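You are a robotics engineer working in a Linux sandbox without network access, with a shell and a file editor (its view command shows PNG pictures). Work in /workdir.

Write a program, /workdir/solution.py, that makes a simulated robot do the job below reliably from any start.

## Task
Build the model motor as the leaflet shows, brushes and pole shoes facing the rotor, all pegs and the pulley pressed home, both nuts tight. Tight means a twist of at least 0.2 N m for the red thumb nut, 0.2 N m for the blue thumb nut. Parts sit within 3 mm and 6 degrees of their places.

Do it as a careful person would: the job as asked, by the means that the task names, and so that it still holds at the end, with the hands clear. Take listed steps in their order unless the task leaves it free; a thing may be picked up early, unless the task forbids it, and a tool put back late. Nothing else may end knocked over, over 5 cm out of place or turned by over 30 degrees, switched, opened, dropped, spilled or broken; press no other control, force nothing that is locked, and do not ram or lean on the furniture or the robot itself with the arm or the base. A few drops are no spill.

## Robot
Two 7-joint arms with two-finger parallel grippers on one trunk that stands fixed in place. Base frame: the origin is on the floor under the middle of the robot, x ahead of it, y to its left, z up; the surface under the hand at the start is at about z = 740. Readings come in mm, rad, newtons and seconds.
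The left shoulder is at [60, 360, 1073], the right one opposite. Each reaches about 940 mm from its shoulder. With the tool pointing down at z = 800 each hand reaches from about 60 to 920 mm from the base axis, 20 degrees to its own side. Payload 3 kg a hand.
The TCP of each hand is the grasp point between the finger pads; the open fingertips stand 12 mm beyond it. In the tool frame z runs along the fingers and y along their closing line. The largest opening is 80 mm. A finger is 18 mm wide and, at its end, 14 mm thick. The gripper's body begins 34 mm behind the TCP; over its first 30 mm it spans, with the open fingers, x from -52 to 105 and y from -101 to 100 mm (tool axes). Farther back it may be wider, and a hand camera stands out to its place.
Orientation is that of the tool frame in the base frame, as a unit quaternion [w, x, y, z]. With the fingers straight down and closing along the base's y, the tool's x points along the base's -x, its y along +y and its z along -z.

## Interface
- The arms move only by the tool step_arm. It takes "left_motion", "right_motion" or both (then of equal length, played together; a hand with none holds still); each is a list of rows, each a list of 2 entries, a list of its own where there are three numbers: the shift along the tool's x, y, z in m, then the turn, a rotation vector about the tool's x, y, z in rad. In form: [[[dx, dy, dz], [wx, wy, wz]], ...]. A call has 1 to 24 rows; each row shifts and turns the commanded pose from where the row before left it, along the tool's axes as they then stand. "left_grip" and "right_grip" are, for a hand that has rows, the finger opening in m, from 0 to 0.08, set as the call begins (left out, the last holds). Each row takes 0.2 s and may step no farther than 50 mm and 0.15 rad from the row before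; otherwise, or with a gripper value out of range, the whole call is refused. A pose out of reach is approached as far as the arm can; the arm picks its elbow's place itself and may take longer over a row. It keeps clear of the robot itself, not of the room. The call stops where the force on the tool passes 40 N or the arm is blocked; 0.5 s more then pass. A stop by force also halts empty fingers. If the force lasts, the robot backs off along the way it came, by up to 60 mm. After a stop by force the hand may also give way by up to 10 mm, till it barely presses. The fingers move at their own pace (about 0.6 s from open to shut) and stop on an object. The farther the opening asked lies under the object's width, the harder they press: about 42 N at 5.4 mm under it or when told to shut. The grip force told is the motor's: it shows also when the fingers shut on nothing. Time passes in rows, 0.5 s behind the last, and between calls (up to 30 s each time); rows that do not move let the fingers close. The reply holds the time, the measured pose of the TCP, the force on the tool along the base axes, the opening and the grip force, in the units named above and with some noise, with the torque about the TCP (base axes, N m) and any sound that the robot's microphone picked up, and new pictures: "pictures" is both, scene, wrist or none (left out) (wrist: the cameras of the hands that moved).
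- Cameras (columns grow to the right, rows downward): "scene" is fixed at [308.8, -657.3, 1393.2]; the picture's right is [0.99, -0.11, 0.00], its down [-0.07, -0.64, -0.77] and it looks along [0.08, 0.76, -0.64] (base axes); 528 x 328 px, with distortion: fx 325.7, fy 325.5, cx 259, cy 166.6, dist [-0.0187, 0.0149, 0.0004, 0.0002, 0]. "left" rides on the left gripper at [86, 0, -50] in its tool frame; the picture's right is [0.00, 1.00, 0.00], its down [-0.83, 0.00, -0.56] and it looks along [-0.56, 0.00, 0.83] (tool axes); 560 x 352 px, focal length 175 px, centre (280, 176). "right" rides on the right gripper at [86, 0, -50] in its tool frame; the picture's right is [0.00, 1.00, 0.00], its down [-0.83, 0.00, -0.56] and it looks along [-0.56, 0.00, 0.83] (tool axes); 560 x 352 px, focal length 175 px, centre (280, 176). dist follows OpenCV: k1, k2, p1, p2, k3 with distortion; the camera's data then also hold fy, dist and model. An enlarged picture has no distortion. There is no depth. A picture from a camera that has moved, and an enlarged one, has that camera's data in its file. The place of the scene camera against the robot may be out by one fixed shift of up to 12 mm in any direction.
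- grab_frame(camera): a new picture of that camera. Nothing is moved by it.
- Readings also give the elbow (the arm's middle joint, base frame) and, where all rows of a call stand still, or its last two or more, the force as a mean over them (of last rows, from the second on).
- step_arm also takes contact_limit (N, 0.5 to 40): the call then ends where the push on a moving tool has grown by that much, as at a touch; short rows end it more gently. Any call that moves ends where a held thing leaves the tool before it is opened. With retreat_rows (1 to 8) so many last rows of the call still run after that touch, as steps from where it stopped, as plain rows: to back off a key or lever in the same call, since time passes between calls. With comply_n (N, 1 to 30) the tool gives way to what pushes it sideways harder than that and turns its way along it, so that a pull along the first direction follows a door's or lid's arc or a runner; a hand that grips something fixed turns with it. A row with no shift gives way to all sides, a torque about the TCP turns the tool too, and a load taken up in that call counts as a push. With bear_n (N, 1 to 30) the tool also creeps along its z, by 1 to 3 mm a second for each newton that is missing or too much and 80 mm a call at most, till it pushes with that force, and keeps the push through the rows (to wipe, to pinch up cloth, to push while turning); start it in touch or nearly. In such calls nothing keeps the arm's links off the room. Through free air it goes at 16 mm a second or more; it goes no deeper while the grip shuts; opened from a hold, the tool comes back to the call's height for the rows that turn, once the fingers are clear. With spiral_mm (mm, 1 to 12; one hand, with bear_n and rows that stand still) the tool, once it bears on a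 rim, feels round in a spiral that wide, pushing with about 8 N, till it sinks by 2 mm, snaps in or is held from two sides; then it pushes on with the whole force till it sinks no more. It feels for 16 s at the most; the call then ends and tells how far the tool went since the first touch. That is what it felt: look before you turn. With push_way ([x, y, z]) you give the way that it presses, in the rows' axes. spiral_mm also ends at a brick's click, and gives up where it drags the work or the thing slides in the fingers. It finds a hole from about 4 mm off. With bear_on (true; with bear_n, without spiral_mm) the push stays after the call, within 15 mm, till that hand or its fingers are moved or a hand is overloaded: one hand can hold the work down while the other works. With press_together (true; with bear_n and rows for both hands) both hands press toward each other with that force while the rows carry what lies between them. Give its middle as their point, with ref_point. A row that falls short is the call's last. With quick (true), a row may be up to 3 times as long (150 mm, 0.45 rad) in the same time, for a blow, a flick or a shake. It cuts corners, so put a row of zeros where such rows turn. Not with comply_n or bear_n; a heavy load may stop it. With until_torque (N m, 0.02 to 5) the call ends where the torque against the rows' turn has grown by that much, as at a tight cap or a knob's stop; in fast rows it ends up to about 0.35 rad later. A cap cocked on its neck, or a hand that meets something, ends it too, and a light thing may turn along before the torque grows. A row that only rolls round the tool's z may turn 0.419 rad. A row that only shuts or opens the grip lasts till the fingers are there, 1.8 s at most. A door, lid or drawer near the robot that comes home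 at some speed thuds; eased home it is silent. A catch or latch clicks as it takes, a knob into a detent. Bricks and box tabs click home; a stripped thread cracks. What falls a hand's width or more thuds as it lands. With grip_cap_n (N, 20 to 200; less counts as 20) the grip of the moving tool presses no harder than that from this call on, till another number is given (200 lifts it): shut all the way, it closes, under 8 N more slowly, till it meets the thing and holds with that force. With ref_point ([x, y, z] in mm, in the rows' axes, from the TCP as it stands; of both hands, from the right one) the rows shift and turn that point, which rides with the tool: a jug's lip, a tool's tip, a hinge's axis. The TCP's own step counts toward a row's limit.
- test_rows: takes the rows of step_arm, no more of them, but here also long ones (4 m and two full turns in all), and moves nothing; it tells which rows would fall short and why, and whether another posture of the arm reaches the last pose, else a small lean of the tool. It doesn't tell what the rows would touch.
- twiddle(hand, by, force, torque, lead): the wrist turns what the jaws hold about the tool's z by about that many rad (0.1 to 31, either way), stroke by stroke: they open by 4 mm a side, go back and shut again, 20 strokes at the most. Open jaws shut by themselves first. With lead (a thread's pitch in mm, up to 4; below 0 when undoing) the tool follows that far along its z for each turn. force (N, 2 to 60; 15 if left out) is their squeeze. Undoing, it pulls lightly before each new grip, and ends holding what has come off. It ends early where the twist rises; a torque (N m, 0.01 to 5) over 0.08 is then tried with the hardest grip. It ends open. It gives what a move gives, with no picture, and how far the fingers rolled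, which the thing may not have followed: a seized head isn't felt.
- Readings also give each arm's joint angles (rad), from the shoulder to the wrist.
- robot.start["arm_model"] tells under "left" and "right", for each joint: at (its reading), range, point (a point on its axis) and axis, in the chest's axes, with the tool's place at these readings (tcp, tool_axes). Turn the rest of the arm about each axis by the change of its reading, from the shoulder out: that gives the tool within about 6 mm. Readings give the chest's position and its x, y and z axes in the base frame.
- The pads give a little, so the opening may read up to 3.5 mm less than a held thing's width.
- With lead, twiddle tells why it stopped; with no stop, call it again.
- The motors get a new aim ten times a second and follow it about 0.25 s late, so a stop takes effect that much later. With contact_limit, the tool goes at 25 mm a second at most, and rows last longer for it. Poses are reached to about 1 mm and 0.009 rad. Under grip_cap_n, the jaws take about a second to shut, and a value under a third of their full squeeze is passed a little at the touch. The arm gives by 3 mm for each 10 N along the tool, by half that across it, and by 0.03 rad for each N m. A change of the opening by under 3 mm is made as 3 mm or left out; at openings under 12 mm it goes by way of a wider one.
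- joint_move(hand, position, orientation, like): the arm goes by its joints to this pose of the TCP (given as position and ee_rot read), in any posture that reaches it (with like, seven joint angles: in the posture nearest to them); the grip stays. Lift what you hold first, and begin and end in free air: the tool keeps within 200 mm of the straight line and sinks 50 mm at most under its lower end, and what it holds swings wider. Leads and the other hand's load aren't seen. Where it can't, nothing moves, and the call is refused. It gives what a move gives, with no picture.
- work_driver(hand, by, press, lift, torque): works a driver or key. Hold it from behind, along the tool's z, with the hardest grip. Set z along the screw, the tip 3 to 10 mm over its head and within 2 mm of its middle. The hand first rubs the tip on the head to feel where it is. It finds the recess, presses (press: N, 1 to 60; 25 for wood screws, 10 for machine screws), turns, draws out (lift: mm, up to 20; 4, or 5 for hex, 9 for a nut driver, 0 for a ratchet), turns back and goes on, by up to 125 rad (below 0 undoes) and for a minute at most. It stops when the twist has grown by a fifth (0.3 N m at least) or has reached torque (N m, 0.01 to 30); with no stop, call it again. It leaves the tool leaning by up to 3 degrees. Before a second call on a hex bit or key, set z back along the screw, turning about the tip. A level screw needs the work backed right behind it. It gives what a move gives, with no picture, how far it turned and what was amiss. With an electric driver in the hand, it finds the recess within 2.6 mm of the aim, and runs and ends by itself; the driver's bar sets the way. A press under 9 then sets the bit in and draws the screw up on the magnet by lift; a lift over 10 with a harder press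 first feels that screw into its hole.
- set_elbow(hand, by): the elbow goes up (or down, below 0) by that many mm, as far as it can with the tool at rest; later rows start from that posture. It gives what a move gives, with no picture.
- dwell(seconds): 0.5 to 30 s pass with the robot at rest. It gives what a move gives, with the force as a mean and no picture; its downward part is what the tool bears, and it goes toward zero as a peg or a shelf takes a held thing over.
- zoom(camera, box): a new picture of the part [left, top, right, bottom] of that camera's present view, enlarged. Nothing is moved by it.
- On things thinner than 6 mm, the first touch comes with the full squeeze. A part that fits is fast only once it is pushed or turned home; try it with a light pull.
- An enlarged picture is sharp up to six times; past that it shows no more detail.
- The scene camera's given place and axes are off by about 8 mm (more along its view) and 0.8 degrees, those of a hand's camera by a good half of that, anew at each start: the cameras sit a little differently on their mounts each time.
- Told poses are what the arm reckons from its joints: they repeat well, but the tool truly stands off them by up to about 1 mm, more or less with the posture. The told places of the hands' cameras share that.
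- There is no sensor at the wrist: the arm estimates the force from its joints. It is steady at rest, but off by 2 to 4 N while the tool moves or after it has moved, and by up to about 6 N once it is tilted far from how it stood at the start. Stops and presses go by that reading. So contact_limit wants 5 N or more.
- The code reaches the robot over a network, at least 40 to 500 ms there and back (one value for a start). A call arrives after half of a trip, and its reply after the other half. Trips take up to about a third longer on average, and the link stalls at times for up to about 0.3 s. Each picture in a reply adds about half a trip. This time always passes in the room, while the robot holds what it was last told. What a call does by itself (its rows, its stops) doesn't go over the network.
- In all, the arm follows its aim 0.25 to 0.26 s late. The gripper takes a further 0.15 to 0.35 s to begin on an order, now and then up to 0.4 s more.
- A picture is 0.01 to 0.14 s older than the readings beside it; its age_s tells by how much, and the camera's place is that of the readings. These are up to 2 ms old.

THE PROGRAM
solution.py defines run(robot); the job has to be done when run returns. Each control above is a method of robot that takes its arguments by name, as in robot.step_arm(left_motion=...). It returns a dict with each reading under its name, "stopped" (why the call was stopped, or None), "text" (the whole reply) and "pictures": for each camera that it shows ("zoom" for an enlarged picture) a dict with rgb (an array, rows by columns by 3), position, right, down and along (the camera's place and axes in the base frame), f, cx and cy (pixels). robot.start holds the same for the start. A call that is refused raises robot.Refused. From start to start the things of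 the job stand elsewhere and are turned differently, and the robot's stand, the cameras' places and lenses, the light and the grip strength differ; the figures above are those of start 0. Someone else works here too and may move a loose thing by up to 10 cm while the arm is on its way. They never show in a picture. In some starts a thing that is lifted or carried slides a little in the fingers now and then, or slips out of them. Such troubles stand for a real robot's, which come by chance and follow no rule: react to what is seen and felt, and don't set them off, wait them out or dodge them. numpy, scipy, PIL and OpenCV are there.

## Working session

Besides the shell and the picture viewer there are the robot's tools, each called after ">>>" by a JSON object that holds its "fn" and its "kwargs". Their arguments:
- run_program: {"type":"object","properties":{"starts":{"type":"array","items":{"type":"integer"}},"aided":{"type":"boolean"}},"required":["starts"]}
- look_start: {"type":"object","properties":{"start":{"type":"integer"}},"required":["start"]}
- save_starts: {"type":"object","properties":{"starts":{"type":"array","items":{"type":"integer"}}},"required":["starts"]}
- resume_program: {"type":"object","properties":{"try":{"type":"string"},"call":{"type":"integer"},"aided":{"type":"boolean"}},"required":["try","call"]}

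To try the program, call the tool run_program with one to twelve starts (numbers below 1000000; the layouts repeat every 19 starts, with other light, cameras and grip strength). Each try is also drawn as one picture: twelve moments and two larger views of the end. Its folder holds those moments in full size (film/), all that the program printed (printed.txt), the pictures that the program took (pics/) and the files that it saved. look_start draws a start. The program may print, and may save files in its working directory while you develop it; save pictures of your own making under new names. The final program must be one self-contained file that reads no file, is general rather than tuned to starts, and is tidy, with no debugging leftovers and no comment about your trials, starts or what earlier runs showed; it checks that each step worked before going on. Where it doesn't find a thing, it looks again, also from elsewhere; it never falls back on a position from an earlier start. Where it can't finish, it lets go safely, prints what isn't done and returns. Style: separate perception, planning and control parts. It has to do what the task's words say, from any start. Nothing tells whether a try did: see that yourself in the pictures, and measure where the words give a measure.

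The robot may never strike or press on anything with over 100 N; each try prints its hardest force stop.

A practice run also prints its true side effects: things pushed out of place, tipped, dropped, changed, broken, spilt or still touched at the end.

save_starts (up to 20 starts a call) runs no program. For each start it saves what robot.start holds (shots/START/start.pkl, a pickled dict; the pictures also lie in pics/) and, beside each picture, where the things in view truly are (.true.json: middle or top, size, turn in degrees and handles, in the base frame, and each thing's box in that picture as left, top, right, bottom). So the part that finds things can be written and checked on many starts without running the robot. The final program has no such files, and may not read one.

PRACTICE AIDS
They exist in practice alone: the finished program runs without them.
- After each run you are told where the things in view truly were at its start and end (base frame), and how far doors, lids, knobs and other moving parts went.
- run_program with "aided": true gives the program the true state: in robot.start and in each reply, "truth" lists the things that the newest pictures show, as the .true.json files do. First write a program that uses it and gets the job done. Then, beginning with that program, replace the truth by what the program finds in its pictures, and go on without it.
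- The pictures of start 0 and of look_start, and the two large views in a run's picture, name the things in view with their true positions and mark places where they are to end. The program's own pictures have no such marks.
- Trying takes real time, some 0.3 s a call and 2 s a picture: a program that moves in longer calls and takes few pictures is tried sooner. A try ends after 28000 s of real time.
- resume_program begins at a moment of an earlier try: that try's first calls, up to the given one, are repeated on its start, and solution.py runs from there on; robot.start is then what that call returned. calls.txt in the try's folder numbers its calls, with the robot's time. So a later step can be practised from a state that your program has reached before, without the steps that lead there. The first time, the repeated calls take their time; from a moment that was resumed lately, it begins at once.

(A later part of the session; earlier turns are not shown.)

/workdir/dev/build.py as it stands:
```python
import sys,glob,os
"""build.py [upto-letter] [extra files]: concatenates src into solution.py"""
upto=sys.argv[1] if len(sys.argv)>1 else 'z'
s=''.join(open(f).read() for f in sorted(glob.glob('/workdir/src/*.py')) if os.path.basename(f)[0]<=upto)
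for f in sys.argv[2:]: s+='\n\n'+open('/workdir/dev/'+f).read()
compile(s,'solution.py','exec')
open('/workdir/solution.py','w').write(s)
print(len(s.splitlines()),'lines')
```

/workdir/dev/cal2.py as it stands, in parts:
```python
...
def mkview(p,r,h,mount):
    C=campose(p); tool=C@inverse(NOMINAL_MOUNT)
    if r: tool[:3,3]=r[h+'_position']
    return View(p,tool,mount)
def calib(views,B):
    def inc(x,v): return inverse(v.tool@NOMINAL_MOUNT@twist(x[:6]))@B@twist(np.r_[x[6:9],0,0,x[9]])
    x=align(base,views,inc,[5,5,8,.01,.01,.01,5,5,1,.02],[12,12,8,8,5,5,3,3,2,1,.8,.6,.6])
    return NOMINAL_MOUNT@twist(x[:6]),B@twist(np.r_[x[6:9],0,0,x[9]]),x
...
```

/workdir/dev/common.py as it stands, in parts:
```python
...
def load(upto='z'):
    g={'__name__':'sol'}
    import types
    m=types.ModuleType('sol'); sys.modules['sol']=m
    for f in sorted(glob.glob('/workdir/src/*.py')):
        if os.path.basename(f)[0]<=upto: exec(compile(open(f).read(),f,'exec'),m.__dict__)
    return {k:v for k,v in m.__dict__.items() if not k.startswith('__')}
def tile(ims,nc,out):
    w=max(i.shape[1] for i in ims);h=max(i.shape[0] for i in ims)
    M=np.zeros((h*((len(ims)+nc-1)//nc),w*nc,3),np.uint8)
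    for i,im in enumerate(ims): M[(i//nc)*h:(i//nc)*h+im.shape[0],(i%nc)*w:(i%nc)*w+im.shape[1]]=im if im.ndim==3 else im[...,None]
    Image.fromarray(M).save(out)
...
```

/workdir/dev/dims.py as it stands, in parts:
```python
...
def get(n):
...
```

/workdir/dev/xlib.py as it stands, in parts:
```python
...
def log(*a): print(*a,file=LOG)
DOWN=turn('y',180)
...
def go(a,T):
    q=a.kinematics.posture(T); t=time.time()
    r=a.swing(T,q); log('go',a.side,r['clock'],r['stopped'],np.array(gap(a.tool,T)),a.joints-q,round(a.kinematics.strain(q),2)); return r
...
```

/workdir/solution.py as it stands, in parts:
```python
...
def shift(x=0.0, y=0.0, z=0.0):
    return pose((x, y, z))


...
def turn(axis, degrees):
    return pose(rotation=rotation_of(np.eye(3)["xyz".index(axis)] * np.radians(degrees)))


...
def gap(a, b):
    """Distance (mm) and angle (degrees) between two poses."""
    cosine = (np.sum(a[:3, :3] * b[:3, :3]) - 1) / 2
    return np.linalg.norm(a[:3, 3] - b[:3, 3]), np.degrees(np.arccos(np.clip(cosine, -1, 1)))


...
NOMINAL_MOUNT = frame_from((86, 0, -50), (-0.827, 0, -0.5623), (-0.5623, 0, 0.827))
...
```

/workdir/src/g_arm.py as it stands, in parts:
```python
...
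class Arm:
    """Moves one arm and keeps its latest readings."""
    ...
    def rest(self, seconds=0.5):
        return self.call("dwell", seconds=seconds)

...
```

View /workdir/tmp/a2.png

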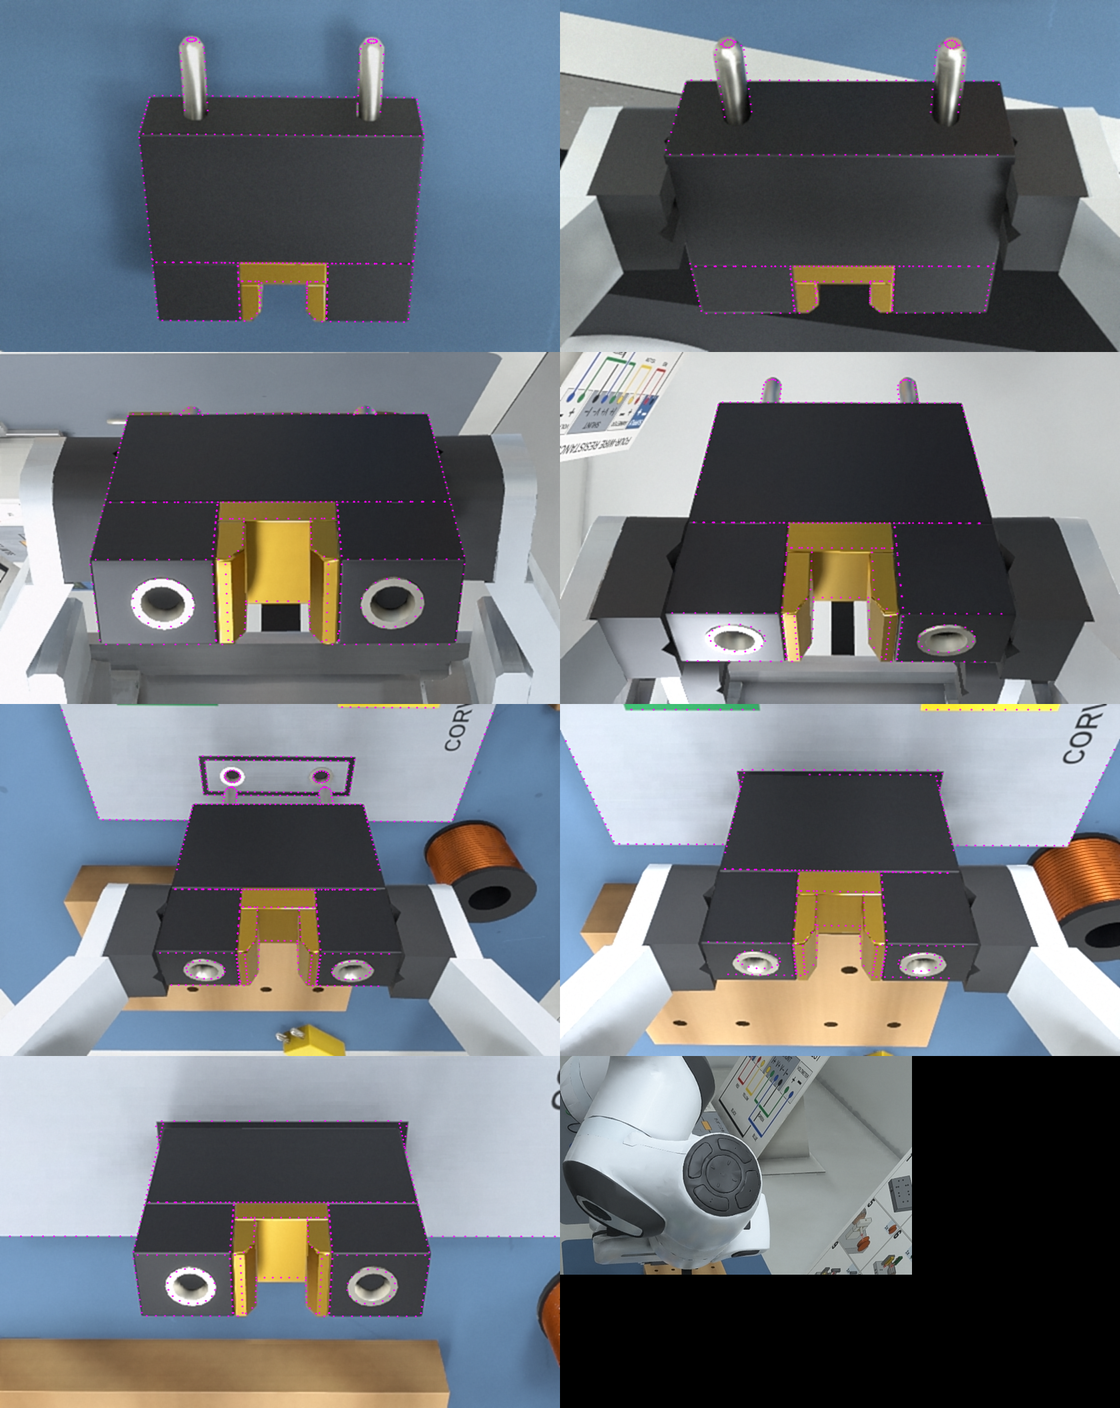

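View /workdir/start0/pics/000_right.png

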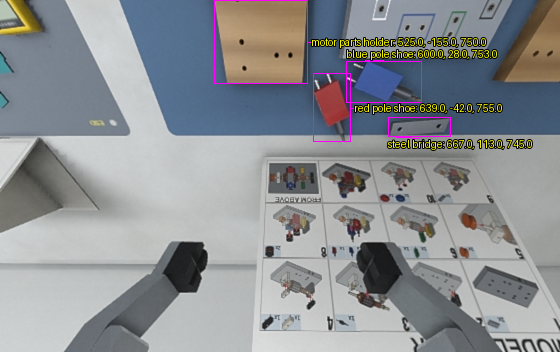

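```bash
cd /workdir && python3 - <<'E'
import json,glob
seen={}
for f in sorted(glob.glob('shots/0/pics/*.true.json')):
    d=json.load(open(f))
    L=d if isinstance(d,list) else d.get('things',d)
    for t in L:
        k=(t['name'],tuple(t.get('centre',t.get('middle',[0]))))
        if k not in seen: seen[k]=t; print({a:b for a,b in t.items() if a not in('box',)})
E
cat dev/dims.py; cat dev/cal2.py; cat dev/explore.py; ls runs/005_start0 runs/004_start0
```

```text
{'name': 'motor rotor', 'centre': [383.0, 22.0, 770.0], 'size': [40.0, 40.0, 173.0], 'yaw': -179.0, 'tilt': 90, 'foot_top_z': [746.0, 793.0]}
{'name': 'field coil', 'centre': [411.0, 184.0, 753.0], 'size': [37.0, 37.0, 27.0], 'yaw': -107.0, 'tilt': 0, 'foot_top_z': [740.0, 767.0]}
{'name': 'field coil', 'centre': [334.0, -107.0, 753.0], 'size': [37.0, 37.0, 27.0], 'yaw': 161.0, 'tilt': 0, 'foot_top_z': [740.0, 767.0]}
{'name': 'steel bridge', 'centre': [667.0, 113.0, 745.0], 'size': [24.0, 94.0, 10.0], 'yaw': -175.0, 'tilt': 0, 'foot_top_z': [740.0, 750.0]}
{'name': 'black bearing post', 'centre': [372.0, 328.0, 747.0], 'size': [14.0, 48.0, 55.0], 'yaw': 15.0, 'tilt': 90, 'foot_top_z': [740.0, 754.0]}
{'name': 'white bearing post', 'centre': [344.0, -222.0, 747.0], 'size': [14.0, 48.0, 55.0], 'yaw': 105.0, 'tilt': 90, 'foot_top_z': [740.0, 754.0]}
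{'name': 'black bearing cap', 'centre': [308.0, 90.0, 747.0], 'size': [14.0, 48.0, 25.0], 'yaw': 36.0, 'tilt': 90, 'foot_top_z': [740.0, 754.0]}
{'name': 'white bearing cap', 'centre': [416.0, -135.0, 747.0], 'size': [14.0, 48.0, 25.0], 'yaw': -151.0, 'tilt': 90, 'foot_top_z': [740.0, 754.0]}
{'name': 'orange pulley', 'centre': [450.0, -249.0, 762.0], 'size': [34.0, 34.0, 16.0], 'yaw': -173.0, 'tilt': 90, 'foot_top_z': [744.0, 780.0]}
{'name': 'yellow brush holder', 'centre': [475.0, 409.0, 747.0], 'size': [14.0, 36.0, 62.0], 'yaw': 35.0, 'tilt': 90, 'foot_top_z': [740.0, 754.0]}
{'name': 'green brush holder', 'centre': [302.0, -34.0, 747.0], 'size': [14.0, 36.0, 62.0], 'yaw': -156.0, 'tilt': 90, 'foot_top_z': [740.0, 754.0]}
{'name': 'red pole shoe', 'centre': [639.0, -42.0, 755.0], 'size': [36.0, 30.0, 117.0], 'yaw': 118.0, 'tilt': 90, 'foot_top_z': [740.0, 770.0]}
{'name': 'blue pole shoe', 'centre': [600.0, 28.0, 753.0], 'size': [36.0, 30.0, 117.0], 'yaw': 161.0, 'tilt': 82, 'foot_top_z': [730.0, 777.0]}
{'name': 'red thumb nut', 'centre': [347.0, 161.0, 747.0], 'size': [26.0, 26.0, 14.0], 'yaw': -115.0, 'tilt': 0, 'foot_top_z': [740.0, 754.0]}
{'name': 'blue thumb nut', 'centre': [467.0, -314.0, 747.0], 'size': [26.0, 26.0, 14.0], 'yaw': -96.0, 'tilt': 0, 'foot_top_z': [740.0, 754.0]}
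{'name': 'motor parts holder', 'centre': [525.0, -155.0, 750.0], 'size': [112.0, 140.0, 20.0], 'yaw': -90.0, 'tilt': 0, 'foot_top_z': [740.0, 760.0]}
from common import *
S=load('c');globals().update(S)
from cal2 import mkview,calib
if not os.path.exists('/workdir/tmp/m0.pkl'):
    d=pickle.load(open(f'/workdir/runs/008_start0/cal.pkl','rb'))
    pickle.dump({h:calib([mkview(p,None,h,NOMINAL_MOUNT) for hh,p,r in d if hh==h],shift(500,50,762)@turn('z',-90))[0] for h in('left','right')},open('/workdir/tmp/m0.pkl','wb'))
M=pickle.load(open('/workdir/tmp/m0.pkl','rb'))
P={'bpost':((372,328,747),15,post_shape('black'),'left',[turn('y',90)]),'wpost':((344,-222,747),105,post_shape('white'),'right',[turn('y',90)]),
'bcap':((308,90,747),36,cap_shape('black'),'left',[turn('y',90)]),'wcap':((416,-135,747),-151,cap_shape('white'),'right',[turn('y',90)]),
'pulley':((450,-249,762),-173,pulley_shape(),'right',[np.eye(4)]),'yellow':((475,409,747),35,brush_shape('yellow'),'left',[turn('y',90),turn('y',-90)]),'green':((302,-34,747),-156,brush_shape('green'),'right',[turn('y',90),turn('y',-90)]),
'red':((639,-42,755),118,shoe_shape('red'),'right',[turn('x',90)]),'blue':((600,28,753),161,shoe_shape('blue'),'right',[turn('x',-82)]),'rnut':((347,161,747),0,nut_shape('red'),'left',[np.eye(4)]),'coil':((411,184,753),0,coil_shape(),'left',[np.eye(4)]),'bridge':((667,113,745),-175,bridge_shape(),'left',[np.eye(4)])}
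def get(n):
    c,yaw,sh,h,ls=P[n]
    vs=[mkview(pickle.load(open(f'/workdir/runs/005_start0/{n}_{k}.pkl','rb')),None,h,M[h]) for k in range(4)]
    best=None
    for L in ls:
        for dy in (0,90,180,270)+((-20,160) if n=="green" else ()):
            F=shift(*c)@turn('z',yaw+dy)@L@pose(-sh.middle)
            F=fit_pose(sh,vs,F,[3,3,3,3,3,3]); s=edge_support(sh,vs,F)[0]
            if best is None or s>best[0]: best=(s,F,dy)
    s,F,dy=best
    print(n,round(s,2),dy,carry(F,sh.middle),'zmin',carry(F,sh.corners)[:,2].min().round(2),'zmax',carry(F,sh.corners)[:,2].max().round(2),F[2,:3])
    return sh,vs,F
def plane_view(v,F,origin,ax,ay,xs,ys,res):
    X,Y=np.meshgrid(np.arange(*xs,res),np.arange(ys[1],ys[0],-res))
    pts=np.array(origin)+X[...,None]*np.array(ax)+Y[...,None]*np.array(ay)
    return sample(v.rgb,v.project(carry(F,pts)))
if __name__=='__main__':
    ims=[]
    for a in sys.argv[1:]:
        n,ks=a.split(':'); sh,vs,F=get(n)
        ims+=[overlay(vs[int(k)],[(sh,F)],S,2)[:,160:960] for k in ks]
    tile(ims,2,'/workdir/tmp/a.png')
from common import *
S=load('c');globals().update(S)
from cal1 import campose
base=base_shape()
def mkview(p,r,h,mount):
    C=campose(p); tool=C@inverse(NOMINAL_MOUNT)
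    if r: tool[:3,3]=r[h+'_position']
    return View(p,tool,mount)
def calib(views,B):
    def inc(x,v): return inverse(v.tool@NOMINAL_MOUNT@twist(x[:6]))@B@twist(np.r_[x[6:9],0,0,x[9]])
    x=align(base,views,inc,[5,5,8,.01,.01,.01,5,5,1,.02],[12,12,8,8,5,5,3,3,2,1,.8,.6,.6])
    return NOMINAL_MOUNT@twist(x[:6]),B@twist(np.r_[x[6:9],0,0,x[9]]),x
if __name__=='__main__':
  mounts={}
  for s,c in ((0,(500,50)),(6,(550,-100)),(14,(500,-100))):
    d=pickle.load(open(f'/workdir/runs/008_start{s}/cal.pkl','rb'))
    for h in ('left','right'):
        t=time.time()
        views=[mkview(p,r,h,NOMINAL_MOUNT) for hh,p,r in d if hh==h]
        M,B,x=calib(views,shift(*c,762)@turn('z',-90))
        for v in views: v.camera=v.tool@M
        mounts[s,h]=M
        print(s,h,x[:3],np.degrees(x[3:6]),x[6:9],np.degrees(x[9]).round(2),edge_support(base,views,B),time.time()-t)
        print(np.array([(fit_pose(base,[v],B,[2,2,.01,.01,.01,1],(1,.8,.6))-B)[:2,3] for v in views]).T)
        if s==6 and h=='left': tile([overlay(views[2],[(base,B)],S,3)],1,'/workdir/tmp/a.png')
  pickle.dump(mounts,open('/workdir/tmp/mounts.pkl','wb'))
import numpy as np, os, pickle, time, cv2
from scipy.spatial.transform import Rotation as Rot
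from PIL import Image
def q2R(q): return Rot.from_quat([q[1],q[2],q[3],q[0]]).as_matrix()
D=np.diag([-1.,1,-1])
def RX(a): return Rot.from_rotvec([np.radians(a),0,0]).as_matrix()
def RY(a): return Rot.from_rotvec([0,np.radians(a),0]).as_matrix()
def RZ(a): return Rot.from_rotvec([0,0,np.radians(a)]).as_matrix()
class X:
    def __init__(s,robot): s.r=robot; s.st=robot.start
    def pose(s,h): return np.array(s.st[h+'_position']),q2R(s.st[h+'_ee_rot'])
    def move(s,h,p,R,**kw):
        p=np.array(p,float)
        p0,R0=s.pose(h)
        rv=Rot.from_matrix(R0.T@R).as_rotvec()
        n=int(max(np.linalg.norm(p-p0)/45,np.linalg.norm(rv)/0.14))+1
        rows=[]
        for i in range(n):
            Ri=R0@Rot.from_rotvec(rv*i/n).as_matrix()
            rows.append([list(Ri.T@(p-p0)/n/1000),list(rv/n)])
        for k in range(0,n,24):
            s.st=s.r.step_arm(**{h+'_motion':rows[k:k+24]},**kw)
        print('move',h,p,s.st[h+'_position'],s.st['stopped'])
    def cam_at(s,h,c,R):
        s.move(h,np.array(c)-R@np.array([86,0,-50.]),R)
    def mosaic(s,h,box,z,name,flip=False):
        w,hh=560/z,352/z
        nx=int(np.ceil((box[2]-box[0])/w-1e-6));ny=int(np.ceil((box[3]-box[1])/hh-1e-6))
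        M=np.zeros((ny*352,nx*560,3),np.uint8);cam=None
        for i in range(nx):
            for j in range(ny):
                p=s.r.zoom(camera=h,box=[box[0]+i*w,box[1]+j*hh,box[0]+(i+1)*w,box[1]+(j+1)*hh])['pictures']['zoom']
                M[j*352:(j+1)*352,i*560:(i+1)*560]=p['rgb']
                if cam is None: cam=dict(p)
                print(name,i,j,p['f'],p['cx'],p['cy'],p['rgb'].shape)
        cam['rgb']=M
        pickle.dump(cam,open(name+'.pkl','wb'))
        Image.fromarray(M[::-1,::-1] if flip else M).save(name+'.png')
runs/004_start0:
base.pkl
base.png
calls.txt
film
film.png
leaf.pkl
leaf.png
pics
printed.txt
rotor.pkl
rotor.png
solution.py

runs/005_start0:
bcap_0.pkl
bcap_0.png
bcap_1.pkl
bcap_1.png
bcap_2.pkl
bcap_2.png
bcap_3.pkl
bcap_3.png
blue_0.pkl
blue_0.png
blue_1.pkl
blue_1.png
blue_2.pkl
blue_2.png
blue_3.pkl
blue_3.png
bpost_0.pkl
bpost_0.png
bpost_1.pkl
bpost_1.png
bpost_2.pkl
bpost_2.png
bpost_3.pkl
bpost_3.png
bridge_0.pkl
bridge_0.png
bridge_1.pkl
bridge_1.png
bridge_2.pkl
bridge_2.png
bridge_3.pkl
bridge_3.png
calls.txt
coil_0.pkl
coil_0.png
coil_1.pkl
coil_1.png
coil_2.pkl
coil_2.png
coil_3.pkl
coil_3.png
film
film.png
green_0.pkl
green_0.png
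green_1.pkl
green_1.png
green_2.pkl
green_2.png
green_3.pkl
green_3.png
pics
printed.txt
pulley_0.pkl
pulley_0.png
pulley_1.pkl
pulley_1.png
pulley_2.pkl
pulley_2.png
pulley_3.pkl
pulley_3.png
red_0.pkl
red_0.png
red_1.pkl
red_1.png
red_2.pkl
red_2.png
red_3.pkl
red_3.png
rnut_0.pkl
rnut_0.png
rnut_1.pkl
rnut_1.png
rnut_2.pkl
rnut_2.png
rnut_3.pkl
rnut_3.png
solution.py
wcap_0.pkl
wcap_0.png
wcap_1.pkl
wcap_1.png
wcap_2.pkl
wcap_2.png
wcap_3.pkl
wcap_3.png
wpost_0.pkl
wpost_0.png
wpost_1.pkl
wpost_1.png
wpost_2.pkl
wpost_2.png
wpost_3.pkl
wpost_3.png
yellow_0.pkl
yellow_0.png
yellow_1.pkl
yellow_1.png
yellow_2.pkl
yellow_2.png
yellow_3.pkl
yellow_3.png
```

View /workdir/runs/004_start0/leaf.png

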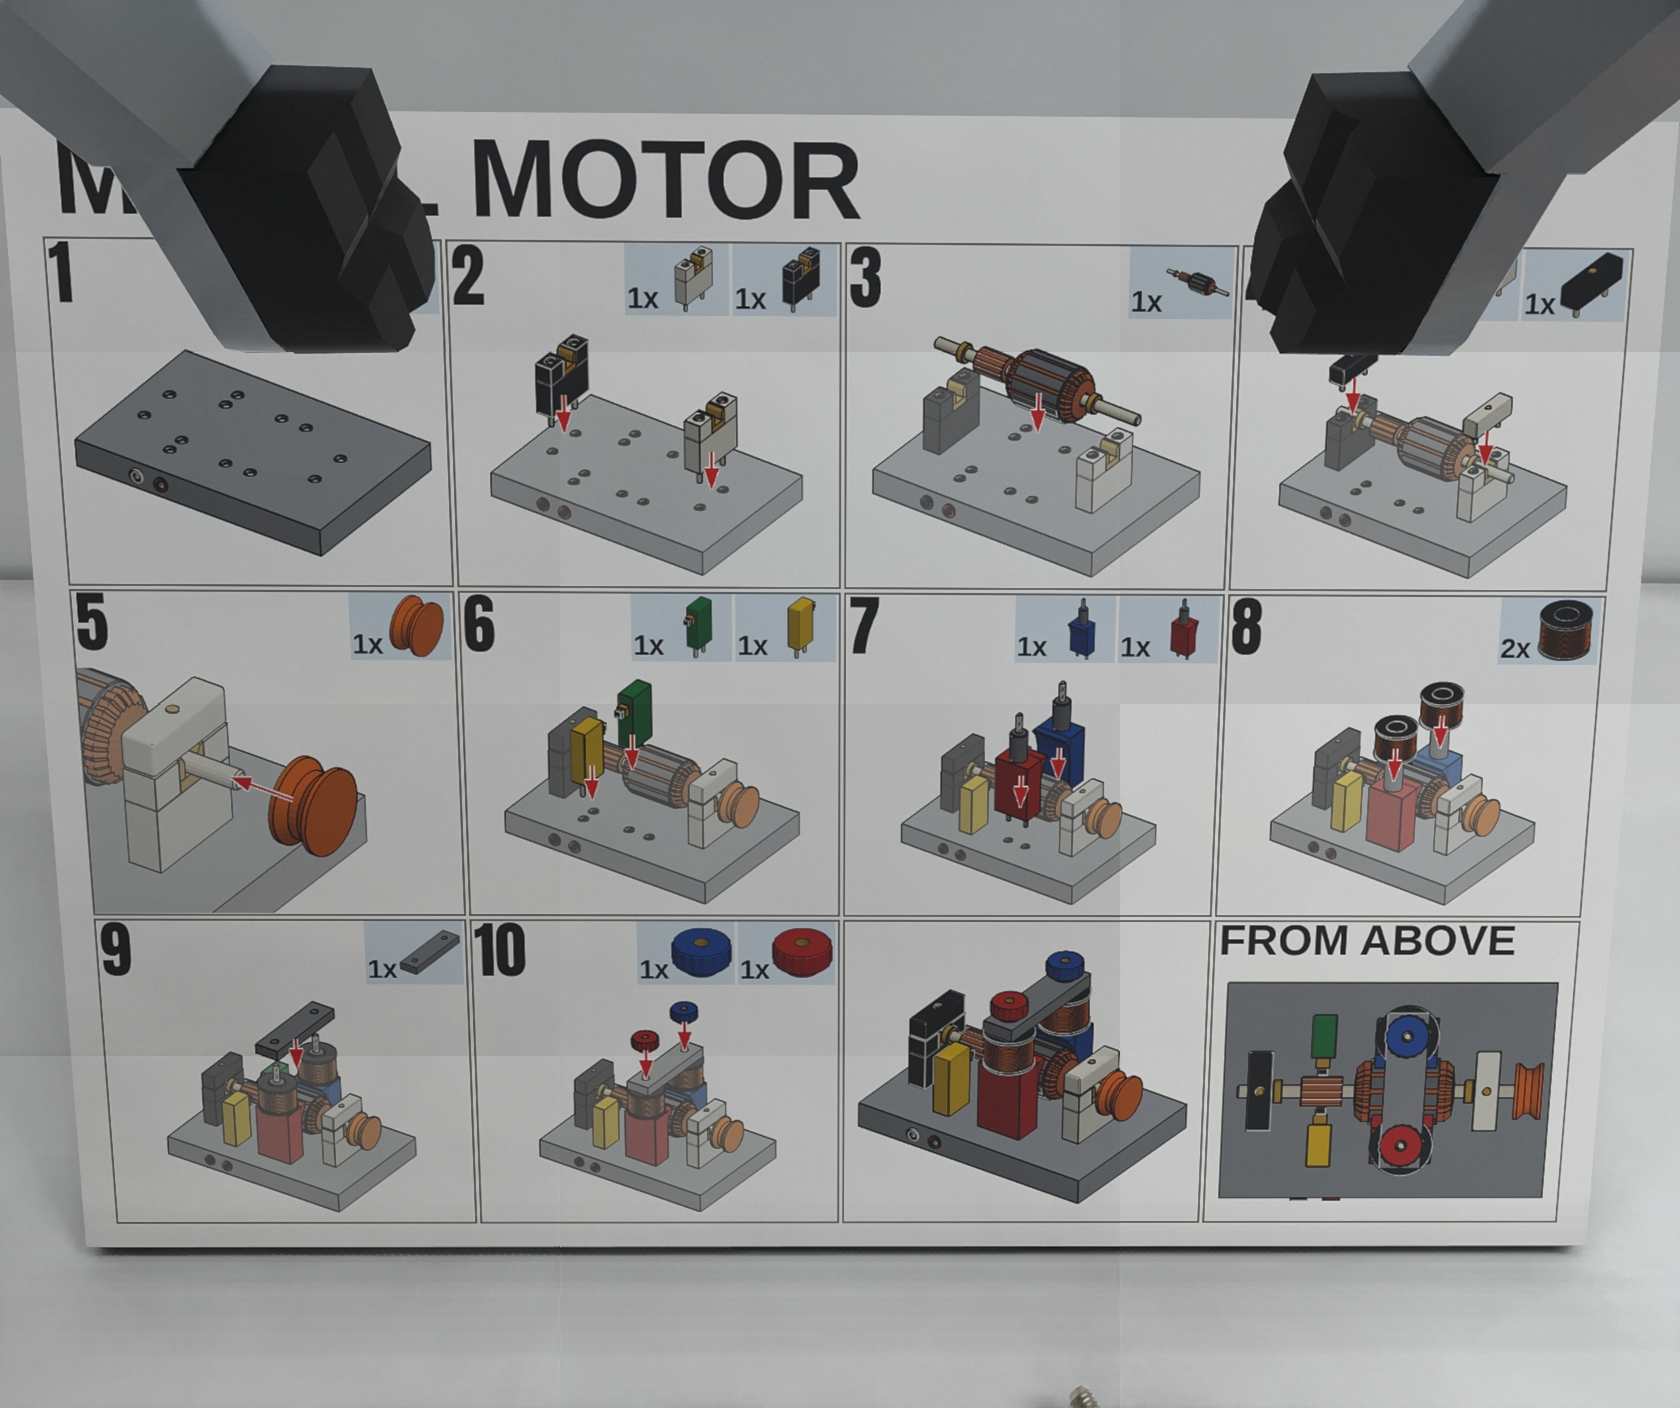

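View /workdir/runs/004_start0/rotor.png

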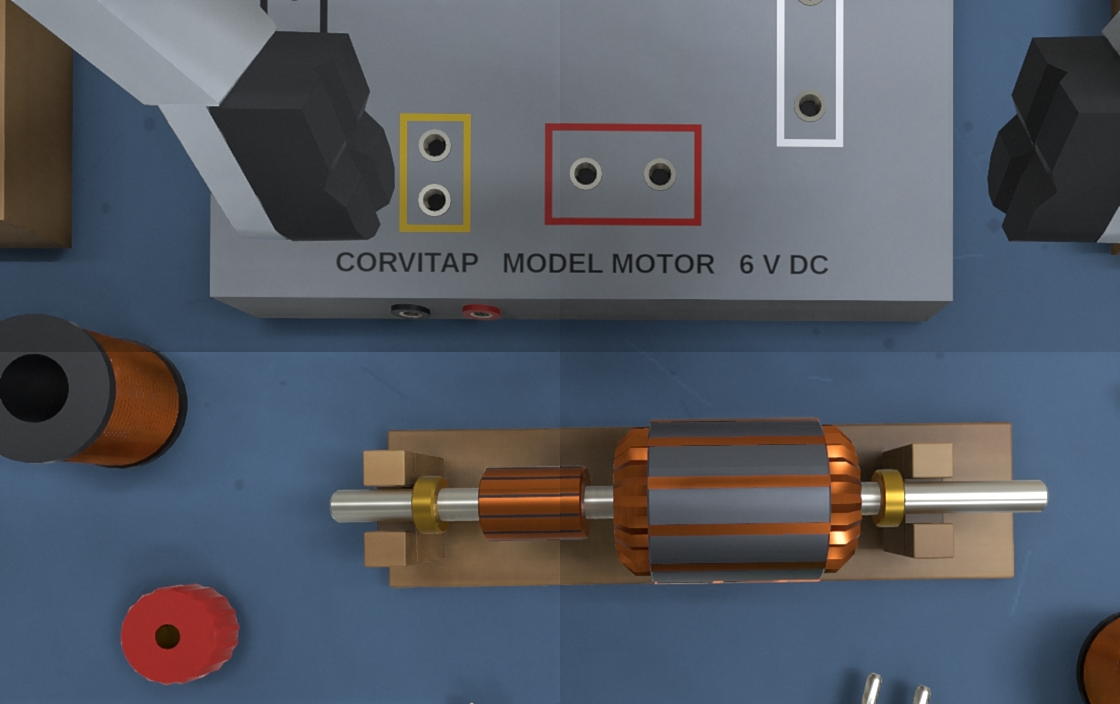

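```bash
cd /workdir && cat > dev/truth.py <<'E'
import json,glob,pickle
def truth(s):
    seen={}
    for f in sorted(glob.glob(f'/workdir/shots/{s}/pics/*.true.json')):
        d=json.load(open(f)); L=d if isinstance(d,list) else d.get('things',d)
        for t in L: seen[(t['name'],tuple(t['centre']))]=t
    return list(seen.values())
E
python3 - <<'E'
import sys; sys.path.insert(0,'dev')
from truth import *
import numpy as np
for s in range(19):
    T=truth(s); st=pickle.load(open(f'shots/{s}/start.pkl','rb'))
    P=np.array([t['centre'] for t in T if t['name'] not in('motor leaflet','motor parts holder','motor base')])
    g=lambda n:[tuple(int(v) for v in t['centre'][:2])+(int(t['yaw']),) for t in T if t['name']==n]
    print(s,len(T),P.min(0)[:2],P.max(0)[:2],'base',g('motor base'),'hold',g('motor parts holder'),'L',np.round(st['left_position']),'R',np.round(st['right_position']))
E
```

```text
0 16 [ 302. -314.] [667. 409.] base [] hold [(525, -155, -90)] L [ 461.  309. 1079.] R [ 645. -130. 1012.]
1 16 [ 335. -359.] [639. 654.] base [] hold [] L [ 384.  492. 1024.] R [ 408.   40. 1086.]
2 16 [ 248. -417.] [598. 294.] base [] hold [(475, -255, -90)] L [ 579.  368. 1081.] R [ 551. -162. 1031.]
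3 16 [ 354. -403.] [670. 341.] base [] hold [(525, 205, -90)] L [ 446.  290. 1010.] R [ 406.  -56. 1051.]
4 16 [ 274. -546.] [619. 249.] base [] hold [(475, 55, -90)] L [ 539.  159. 1022.] R [ 450. -297. 1076.]
5 16 [ 373. -341.] [752. 378.] base [] hold [] L [ 478.  428. 1060.] R [ 409.  -36. 1064.]
6 16 [ 376. -519.] [698. 294.] base [(550, -100, -90)] hold [] L [ 481.  202. 1087.] R [ 551. -183. 1015.]
7 16 [ 296. -460.] [603. 309.] base [] hold [(475, -255, -90)] L [ 609.  151. 1004.] R [ 559. -260.  987.]
8 16 [ 274. -522.] [598. 310.] base [] hold [(494, -309, -75)] L [642. 270. 985.] R [ 589. -301. 1024.]
9 16 [ 266. -563.] [648. 146.] base [] hold [] L [ 543.  290. 1032.] R [ 600. -224. 1035.]
10 16 [ 280. -527.] [597. 251.] base [] hold [] L [ 636.  158. 1076.] R [ 578. -304.  990.]
11 16 [ 385. -372.] [695. 387.] base [] hold [(575, 255, -90)] L [502. 276. 996.] R [ 570. -100. 1005.]
12 16 [ 297. -467.] [651. 319.] base [] hold [(475, -255, -90)] L [ 577.  232. 1068.] R [ 538. -226. 1082.]
13 16 [ 289. -394.] [669. 322.] base [] hold [(442, 169, -91)] L [460. 251. 982.] R [ 650. -231.  996.]
14 16 [ 303. -445.] [647. 326.] base [(500, -100, -90)] hold [] L [ 489.  215. 1038.] R [ 541. -188. 1043.]
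15 16 [ 270. -520.] [590. 208.] base [] hold [(475, -355, -90)] L [ 641.  241. 1045.] R [ 480. -298. 1012.]
16 16 [ 429. -503.] [754. 255.] base [] hold [(625, 106, -90)] L [ 537.  182. 1006.] R [ 498. -183. 1025.]
17 16 [ 304. -474.] [642. 258.] base [] hold [(525, -355, -90)] L [ 573.  197. 1026.] R [ 450. -303. 1048.]
18 16 [ 315. -311.] [694. 478.] base [] hold [(525, -155, -90)] L [ 542.  430. 1073.] R [ 505. -141. 1053.]
```

```bash
cd /workdir && sed -n '/^def run/,$p' runs/008_start0/solution.py; cat > dev/cal3.py <<'E'
from cal2 import *
full=pickle.load(open('/workdir/tmp/mounts.pkl','rb'))
for sub in eval(sys.argv[1]):
  print(sub)
  for s,c in ((0,(500,50)),(6,(550,-100)),(14,(500,-100))):
    d=pickle.load(open(f'/workdir/runs/008_start{s}/cal.pkl','rb')); o=[]
    for h in ('left','right'):
        views=[mkview(p,r,h,NOMINAL_MOUNT) for hh,p,r in d if hh==h]
        M,B,x=calib([views[k] for k in sub],shift(*c,762)@turn('z',-90))
        o+=[M[:3,3]-full[s,h][:3,3],round(gap(M,full[s,h])[1],2),x[6:9]]
    print('  ',*o)
E
cd dev; python3 cal3.py "[range(13)]"
```

```text
def run(robot):
    x=X(robot)
    base={0:(500,50),6:(550,-100),14:(500,-100)}
    s=int(os.getcwd().split('start')[-1].split('_')[0])
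    c=np.array([*base[s],762.])
    out=[]
    for h,sg in (('left',1),('right',-1)):
        o='right' if h=='left' else 'left'
        x.move(o,[450,-sg*450,1050],D)
        x.move(h,[450,sg*200,1050],D)
        for yaw,tilt,roll,d in [(0,34,0,220),(0,0,0,220),(0,0,0,140),(0,0,0,330),(45,0,0,180),(90,0,0,180),(90,20,0,260),(0,0,25,200),(-45,0,0,180),(-90,0,0,180),(-90,20,0,260),(0,0,-25,200),(0,-20,0,220)]:
            if (h=='right' and yaw==-90): yaw=-60
            R=RZ(yaw)@RX(roll)@RY(tilt)@D
            al=R@np.array([-0.56,0,0.83]); al/=np.linalg.norm(al)
            x.cam_at(h,c-al*d,R)
            r=robot.dwell(seconds=0.5); x.st=r
            z=min(6,d/75)
            p=robot.zoom(camera=h,box=[280-280/z,176-176/z,280+280/z,176+176/z])['pictures']['zoom']
            out.append((h,p,{k:v for k,v in r.items() if k!='pictures'}))
    pickle.dump(out,open('cal.pkl','wb'))
range(0, 13)
   [0. 0. 0.] 0.0 [-0.36  0.18  0.12] [0. 0. 0.] 0.0 [0.09 0.13 0.54]
   [0. 0. 0.] 0.0 [-0.23 -0.47  0.13] [0. 0. 0.] 0.0 [-0.47 -0.03 -0.1 ]
   [0. 0. 0.] 0.0 [-0.05  0.16  0.39] [0. 0. 0.] 0.0 [-0.43 -0.1   0.08]
```

```bash
cd /workdir/dev; python3 cal3.py "[(0,2,3,5,8),(2,3,6,8,11),(0,2,4,8),(2,3,4,8,7,11),(1,6,8,12)]"
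```

```text
(0, 2, 3, 5, 8)
   [ 0.04 -0.   -0.03] 0.06 [-0.24  0.24  0.28] [-0.02 -0.08  0.1 ] 0.1 [0.08 0.23 0.44]
   [-0.05 -0.12 -0.09] 0.07 [-0.2  -0.43  0.27] [ 0.02 -0.01 -0.18] 0.15 [-0.48 -0.05 -0.04]
   [-0.04 -0.02  0.3 ] 0.04 [-0.11  0.06 -0.04] [-0.03 -0.16  0.31] 0.05 [-0.39 -0.07 -0.22]
(2, 3, 6, 8, 11)
   [0.05 0.14 0.14] 0.09 [-0.38  0.23 -0.  ] [ 0.18 -0.16 -0.21] 0.07 [0.   0.01 0.8 ]
   [-0.02 -0.15 -0.16] 0.08 [-0.19 -0.48  0.28] [-0.16  0.08  0.37] 0.04 [-0.35  0.08 -0.62]
   [-0.03  0.02 -0.48] 0.09 [-0.14  0.07  0.81] [-0.08 -0.22  0.08] 0.11 [-0.23 -0.13 -0.06]
(0, 2, 4, 8)
   [-0.24 -0.12 -0.54] 0.11 [-0.16  0.16  0.55] [-0.17 -0.52 -0.23] 0.23 [0.11 0.22 0.6 ]
   [-0.05 -0.17  0.  ] 0.03 [-0.11 -0.41  0.18] [-0.11  0.45 -0.24] 0.23 [-0.41  0.06 -0.02]
   [-0.15  0.13  0.08] 0.07 [-0.2   0.12  0.13] [-0.21  0.23 -0.12] 0.13 [-0.42 -0.09  0.02]
(2, 3, 4, 8, 7, 11)
   [ 0.14 -0.11  0.04] 0.04 [-0.21  0.08  0.13] [-0.05 -0.06  0.03] 0.03 [0.06 0.22 0.57]
   [-0.05 -0.14  0.01] 0.06 [-0.13 -0.42  0.07] [-0.11 -0.06  0.06] 0.03 [-0.35  0.05 -0.26]
   [-0.06  0.12 -0.33] 0.01 [-0.16  0.1   0.72] [ 0.   -0.21 -0.19] 0.13 [-0.39 -0.14  0.26]
(1, 6, 8, 12)
   [-0.3  -0.25  0.76] 0.1 [-0.18  0.33 -0.79] [-0.21 -1.02 -0.51] 0.33 [ 0.2  -0.06  0.82]
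   [0.1  0.1  0.63] 0.08 [-0.18 -0.38 -0.41] [-0.08  0.47  0.19] 0.11 [-0.48  0.07 -0.2 ]
   [-0.42  1.4   0.68] 0.48 [ 0.03  0.49 -0.36] [-0.25  0.94  0.23] 0.39 [-0.36  0.16 -0.18]
```

```bash
cd /workdir && df -h . | tail -1; du -sh runs; ls runs/009_start0/pics | head; cat > dev/x2.py <<'E'
def run(robot):
    L,R=Arm(robot,'left'),Arm(robot,'right'); L.other,R.other=R,L
    out=[]; T={}
    def zoom(a,b):
        p=robot.zoom(camera=a.side,box=[float(v) for v in b])['pictures']['zoom']
        p=dict(p); p['rgb']=cv2.imencode('.png',p['rgb'])[1]; return p
    def keep(r):
        for t in r.get('truth',[]): T[t['name'],tuple(t['centre'])]=t
    keep(robot.start)
    def cam_at(a,c,Rm):
        t=Rm.copy(); t[:3,3]=np.array(c)-Rm[:3,:3]@NOMINAL_MOUNT[:3,3]; return t
    for k,(x,y) in enumerate(((640,480),(370,480),(370,160),(640,160))):
        for a,sg in ((L,1),(R,-1)):
            t=cam_at(a,(x,sg*y+(0 if k<2 else 0),1120),turn('y',21)@DOWN)
            if k>=2: continue
            go(a,t); a.rest()
            r=robot.grab_frame(camera=a.side); keep(r)
            out.append(('survey',a.side,a.tool,dict(r['pictures'][a.side]),[zoom(a,(280+i*560/3,j*352/3,280+(i+1)*560/3,(j+1)*352/3)) for j in (0,1) for i in (-1,0)]))
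    for a,sg in ((L,1),(R,-1)):
        for x in (370,640):
            go(a,cam_at(a,(x,sg*160,1120),turn('y',21)@DOWN)); a.rest()
            r=robot.grab_frame(camera=a.side); keep(r)
            out.append(('survey',a.side,a.tool,dict(r['pictures'][a.side]),[zoom(a,(280+i*560/3,j*352/3,280+(i+1)*560/3,(j+1)*352/3)) for j in (0,1) for i in (-1,0)]))
        go(a,shift(420,sg*450,1030)@DOWN)
    b=[t['centre'] for (n,_),t in T.items() if n=='motor base']
    if b:
        c=np.array([*b[0][:2],762.])
        for a,sg in ((L,1),(R,-1)):
            for yaw,tilt,d in [(0,0,330),(0,34,220),(-90*sg,0,180),(0,0,140),(45*sg,0,180)]:
                Rm=turn('z',yaw)@turn('y',tilt)@DOWN
                go(a,cam_at(a,c-d*(Rm@NOMINAL_MOUNT)[:3,2],Rm)); a.rest()
                z=min(6,d/75)
                out.append(('cal',a.side,a.tool,zoom(a,[280-280/z,176-176/z,280+280/z,176+176/z])))
                keep(robot.grab_frame(camera=a.side))
            go(a,shift(420,sg*450,1030)@DOWN)
    pickle.dump((out,list(T.values()),{k:v for k,v in robot.start.items() if k!='pictures'}),open('survey.pkl','wb'))
    log(len(T),b)
E
python3 dev/build.py g xlib.py x2.py
```

```text
/dev/vda        252G  1.6G   80G   2% /
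202M	runs
000_left.json
000_left.png
000_right.json
000_right.png
000_scene.json
000_scene.png
005_zoom.json
005_zoom.png
011_zoom.json
011_zoom.png
728 lines
```

>>> {"fn": "run_program", "kwargs": {"starts": [0], "aided": true}}

```text
start 0: the program ran to its end; ended at 58 s after 58 calls; force stops 0; side effects: none; picture: runs/010_start0/film.png
truly, at the start (base frame, mm): motor rotor middle [383.0, 22.0, 770.0], turned -179.0 degrees; field coil middle [411.0, 184.0, 753.0], turned -107.0 degrees; field coil middle [334.0, -107.0, 753.0], turned 161.0 degrees; steel bridge middle [667.0, 113.0, 745.0], turned -175.0 degrees; black bearing post middle [372.0, 328.0, 747.0], turned 15.0 degrees; white bearing post middle [344.0, -222.0, 747.0], turned 105.0 degrees; black bearing cap middle [308.0, 90.0, 747.0], turned 36.0 degrees; white bearing cap middle [416.0, -135.0, 747.0], turned -151.0 degrees; orange pulley middle [450.0, -249.0, 762.0], turned -173.0 degrees; yellow brush holder middle [475.0, 409.0, 747.0], turned 35.0 degrees; green brush holder middle [302.0, -34.0, 747.0], turned -156.0 degrees; red pole shoe middle [639.0, -42.0, 755.0], turned 118.0 degrees; blue pole shoe middle [600.0, 28.0, 753.0], turned 161.0 degrees; red thumb nut middle [347.0, 161.0, 747.0], turned -115.0 degrees; blue thumb nut middle [467.0, -314.0, 747.0], turned -96.0 degrees; motor parts holder middle [525.0, -155.0, 750.0], turned -90.0 degrees
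truly, at the end (base frame, mm): motor rotor middle [383.0, 22.0, 770.0], turned -179.0 degrees; field coil middle [411.0, 184.0, 753.0], turned -107.0 degrees; field coil middle [334.0, -107.0, 753.0], turned 161.0 degrees; steel bridge middle [667.0, 113.0, 745.0], turned -175.0 degrees; white bearing post middle [344.0, -222.0, 747.0], turned 105.0 degrees; white bearing cap middle [416.0, -135.0, 747.0], turned -151.0 degrees; orange pulley middle [450.0, -249.0, 762.0], turned -173.0 degrees; yellow brush holder middle [475.0, 409.0, 747.0], turned 35.0 degrees; green brush holder middle [302.0, -34.0, 747.0], turned -156.0 degrees; red pole shoe middle [639.0, -42.0, 755.0], turned 118.0 degrees; blue pole shoe middle [600.0, 28.0, 753.0], turned 161.0 degrees; blue thumb nut middle [467.0, -314.0, 747.0], turned -96.0 degrees; pocket meter middle [485.0, -490.0, 748.0], turned -85.0 degrees; teal kit box inner wall middle [500.0, -570.0, 741.0], turned to 0.0 degrees (shut 90.0, open 0.0); teal kit box wall top middle [500.0, -597.0, 741.0], turned to -0.0 degrees (shut 90.0, open 0.0); teal kit box right front ear middle [389.0, -624.0, 741.0], turned to -0.0 degrees (shut 90.0, open 0.0)
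truly, parts that move: teal kit box left front ear turns from 90 (shut) to 0 (open) degrees: -0 at the start, -0 to -0 on the way, -0 at the end; teal kit box inner wall turns from 90 (shut) to 0 (open) degrees: 0 at the start, 0 to 0 on the way, 0 at the end; teal kit box wall top turns from 90 (shut) to 0 (open) degrees: -0 at the start, -0 to -0 on the way, -0 at the end; teal kit box right front ear turns from 90 (shut) to 0 (open) degrees: -0 at the start, -0 to -0 on the way, -0 at the end
```

```bash
cd /workdir && cat runs/010_start0/log.txt | cut -c1-120; cat > dev/sv.py <<'E'
from common import *
def campose(p): return np.vstack([np.column_stack([p['right'],p['down'],p['along'],p['position']]),[0,0,0,1]])
def loadsv(s):
    f=sorted(glob.glob(f'/workdir/runs/*_start{s}/survey.pkl'))[-1]
    out,T,st=pickle.load(open(f,'rb'))
    dec=lambda p:{**p,'rgb':cv2.imdecode(p['rgb'],1)}
    sv=[(o[1],o[2],o[3],[dec(p) for p in o[4]]) for o in out if o[0]=='survey']
    cal=[(o[1],o[2],dec(o[3])) for o in out if o[0]=='cal']
    return sv,cal,T,st
E
cd dev; python3 - <<'E'
from sv import *
sv,cal,T,st=loadsv(0)
print([t['name'] for t in T])
ims=[]
for side,tool,wide,tiles in sv:
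    M=np.vstack([np.hstack([t['rgb'] for t in tiles[:2]]),np.hstack([t['rgb'] for t in tiles[2:]])])
    ims.append(cv2.resize(M,None,fx=.4,fy=.4,interpolation=cv2.INTER_AREA))
    if len(ims)in(1,5):
      for k,t in enumerate(tiles):
        i,j=k%2,k//2; c=wide['rgb'][round(j*352/3):round((j+1)*352/3),round(280+(i-1)*560/3):round(280+i*560/3)]
        s=cv2.resize(t['rgb'],c.shape[1::-1],interpolation=cv2.INTER_AREA).reshape(-1,3).astype(float); c=c.reshape(-1,3)
        print(t['f'],t['cx'],t['cy'],s.mean(0)/c.mean(0),[np.polyfit(c[:,q],s[:,q],1) for q in range(3)])
tile(ims,3,'/workdir/tmp/a.png')
E
```

```text
go left 3.0 None [0.92 0.12] [ 0.01 -0.   -0.02  0.    0.01 -0.   -0.  ] 0.0
go right 9.2 None [0.96 0.25] [ 0.01 -0.   -0.01  0.    0.    0.   -0.  ] 0.0
go left 15.6 None [0.58 0.27] [ 0.06 -0.   -0.06  0.   -0.01  0.    0.01] 0.0
go right 22.1 None [0.77 0.25] [ 0.06  0.   -0.06  0.   -0.01  0.    0.01] 0.0
go left 27.8 None [0.85 0.25] [-0.03 -0.    0.03 -0.    0.    0.   -0.  ] 0.0
go left 34.2 None [0.6  0.23] [ 0.01  0.   -0.02 -0.    0.01  0.01 -0.01] 0.0
go left 41.3 None [0.3  0.26] [ 0.01 -0.   -0.01 -0.   -0.   -0.    0.01] 0.0
go right 44.1 None [0.49 0.37] [-0.05 -0.    0.05  0.    0.   -0.   -0.  ] 0.0
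go right 51.4 None [0.34 0.27] [ 0.   -0.   -0.    0.01  0.01 -0.01 -0.  ] 0.0
go right 58.3 None [0.55 0.26] [ 0.01  0.   -0.01 -0.   -0.    0.    0.  ] 0.0
19 []
['motor rotor', 'field coil', 'field coil', 'steel bridge', 'black bearing post', 'white bearing post', 'black bearing cap', 'white bearing cap', 'orange pulley', 'yellow brush holder', 'green brush holder', 'red pole shoe', 'blue pole shoe', 'red thumb nut', 'blue thumb nut', 'motor parts holder', 'teal kit box left front ear', 'pocket meter', 'motor leaflet']
525.3 560.0 527.9 [1.03 1.03 1.04] [array([1.02, 1.23]), array([1.01, 3.2 ]), array([1.03, 0.13])]
525.3 -0.0 527.9 [1.08 1.08 1.08] [array([1.07, 1.27]), array([1.07, 1.23]), array([ 1.11, -4.33])]
525.1 559.9 176.0 [0.92 0.92 0.92] [array([ 0.94, -1.62]), array([ 0.94, -1.65]), array([ 0.94, -2.4 ])]
525.1 0.1 176.0 [0.97 0.98 0.98] [array([ 1.02, -5.79]), array([ 1.01, -4.22]), array([ 1.  , -3.39])]
525.3 560.0 527.9 [1.04 1.04 1.05] [array([ 1.04, -0.09]), array([ 1.05, -0.08]), array([ 1.05, -0.29])]
525.3 -0.0 527.9 [1.16 1.16 1.17] [array([1.13, 2.38]), array([1.13, 2.44]), array([1.14, 2.27])]
525.1 559.9 176.0 [0.94 0.94 0.94] [array([0.93, 0.47]), array([0.93, 1.02]), array([ 0.96, -2.76])]
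525.1 0.1 176.0 [0.97 0.97 0.97] [array([ 0.97, -0.01]), array([0.96, 0.92]), array([ 0.99, -1.83])]
```

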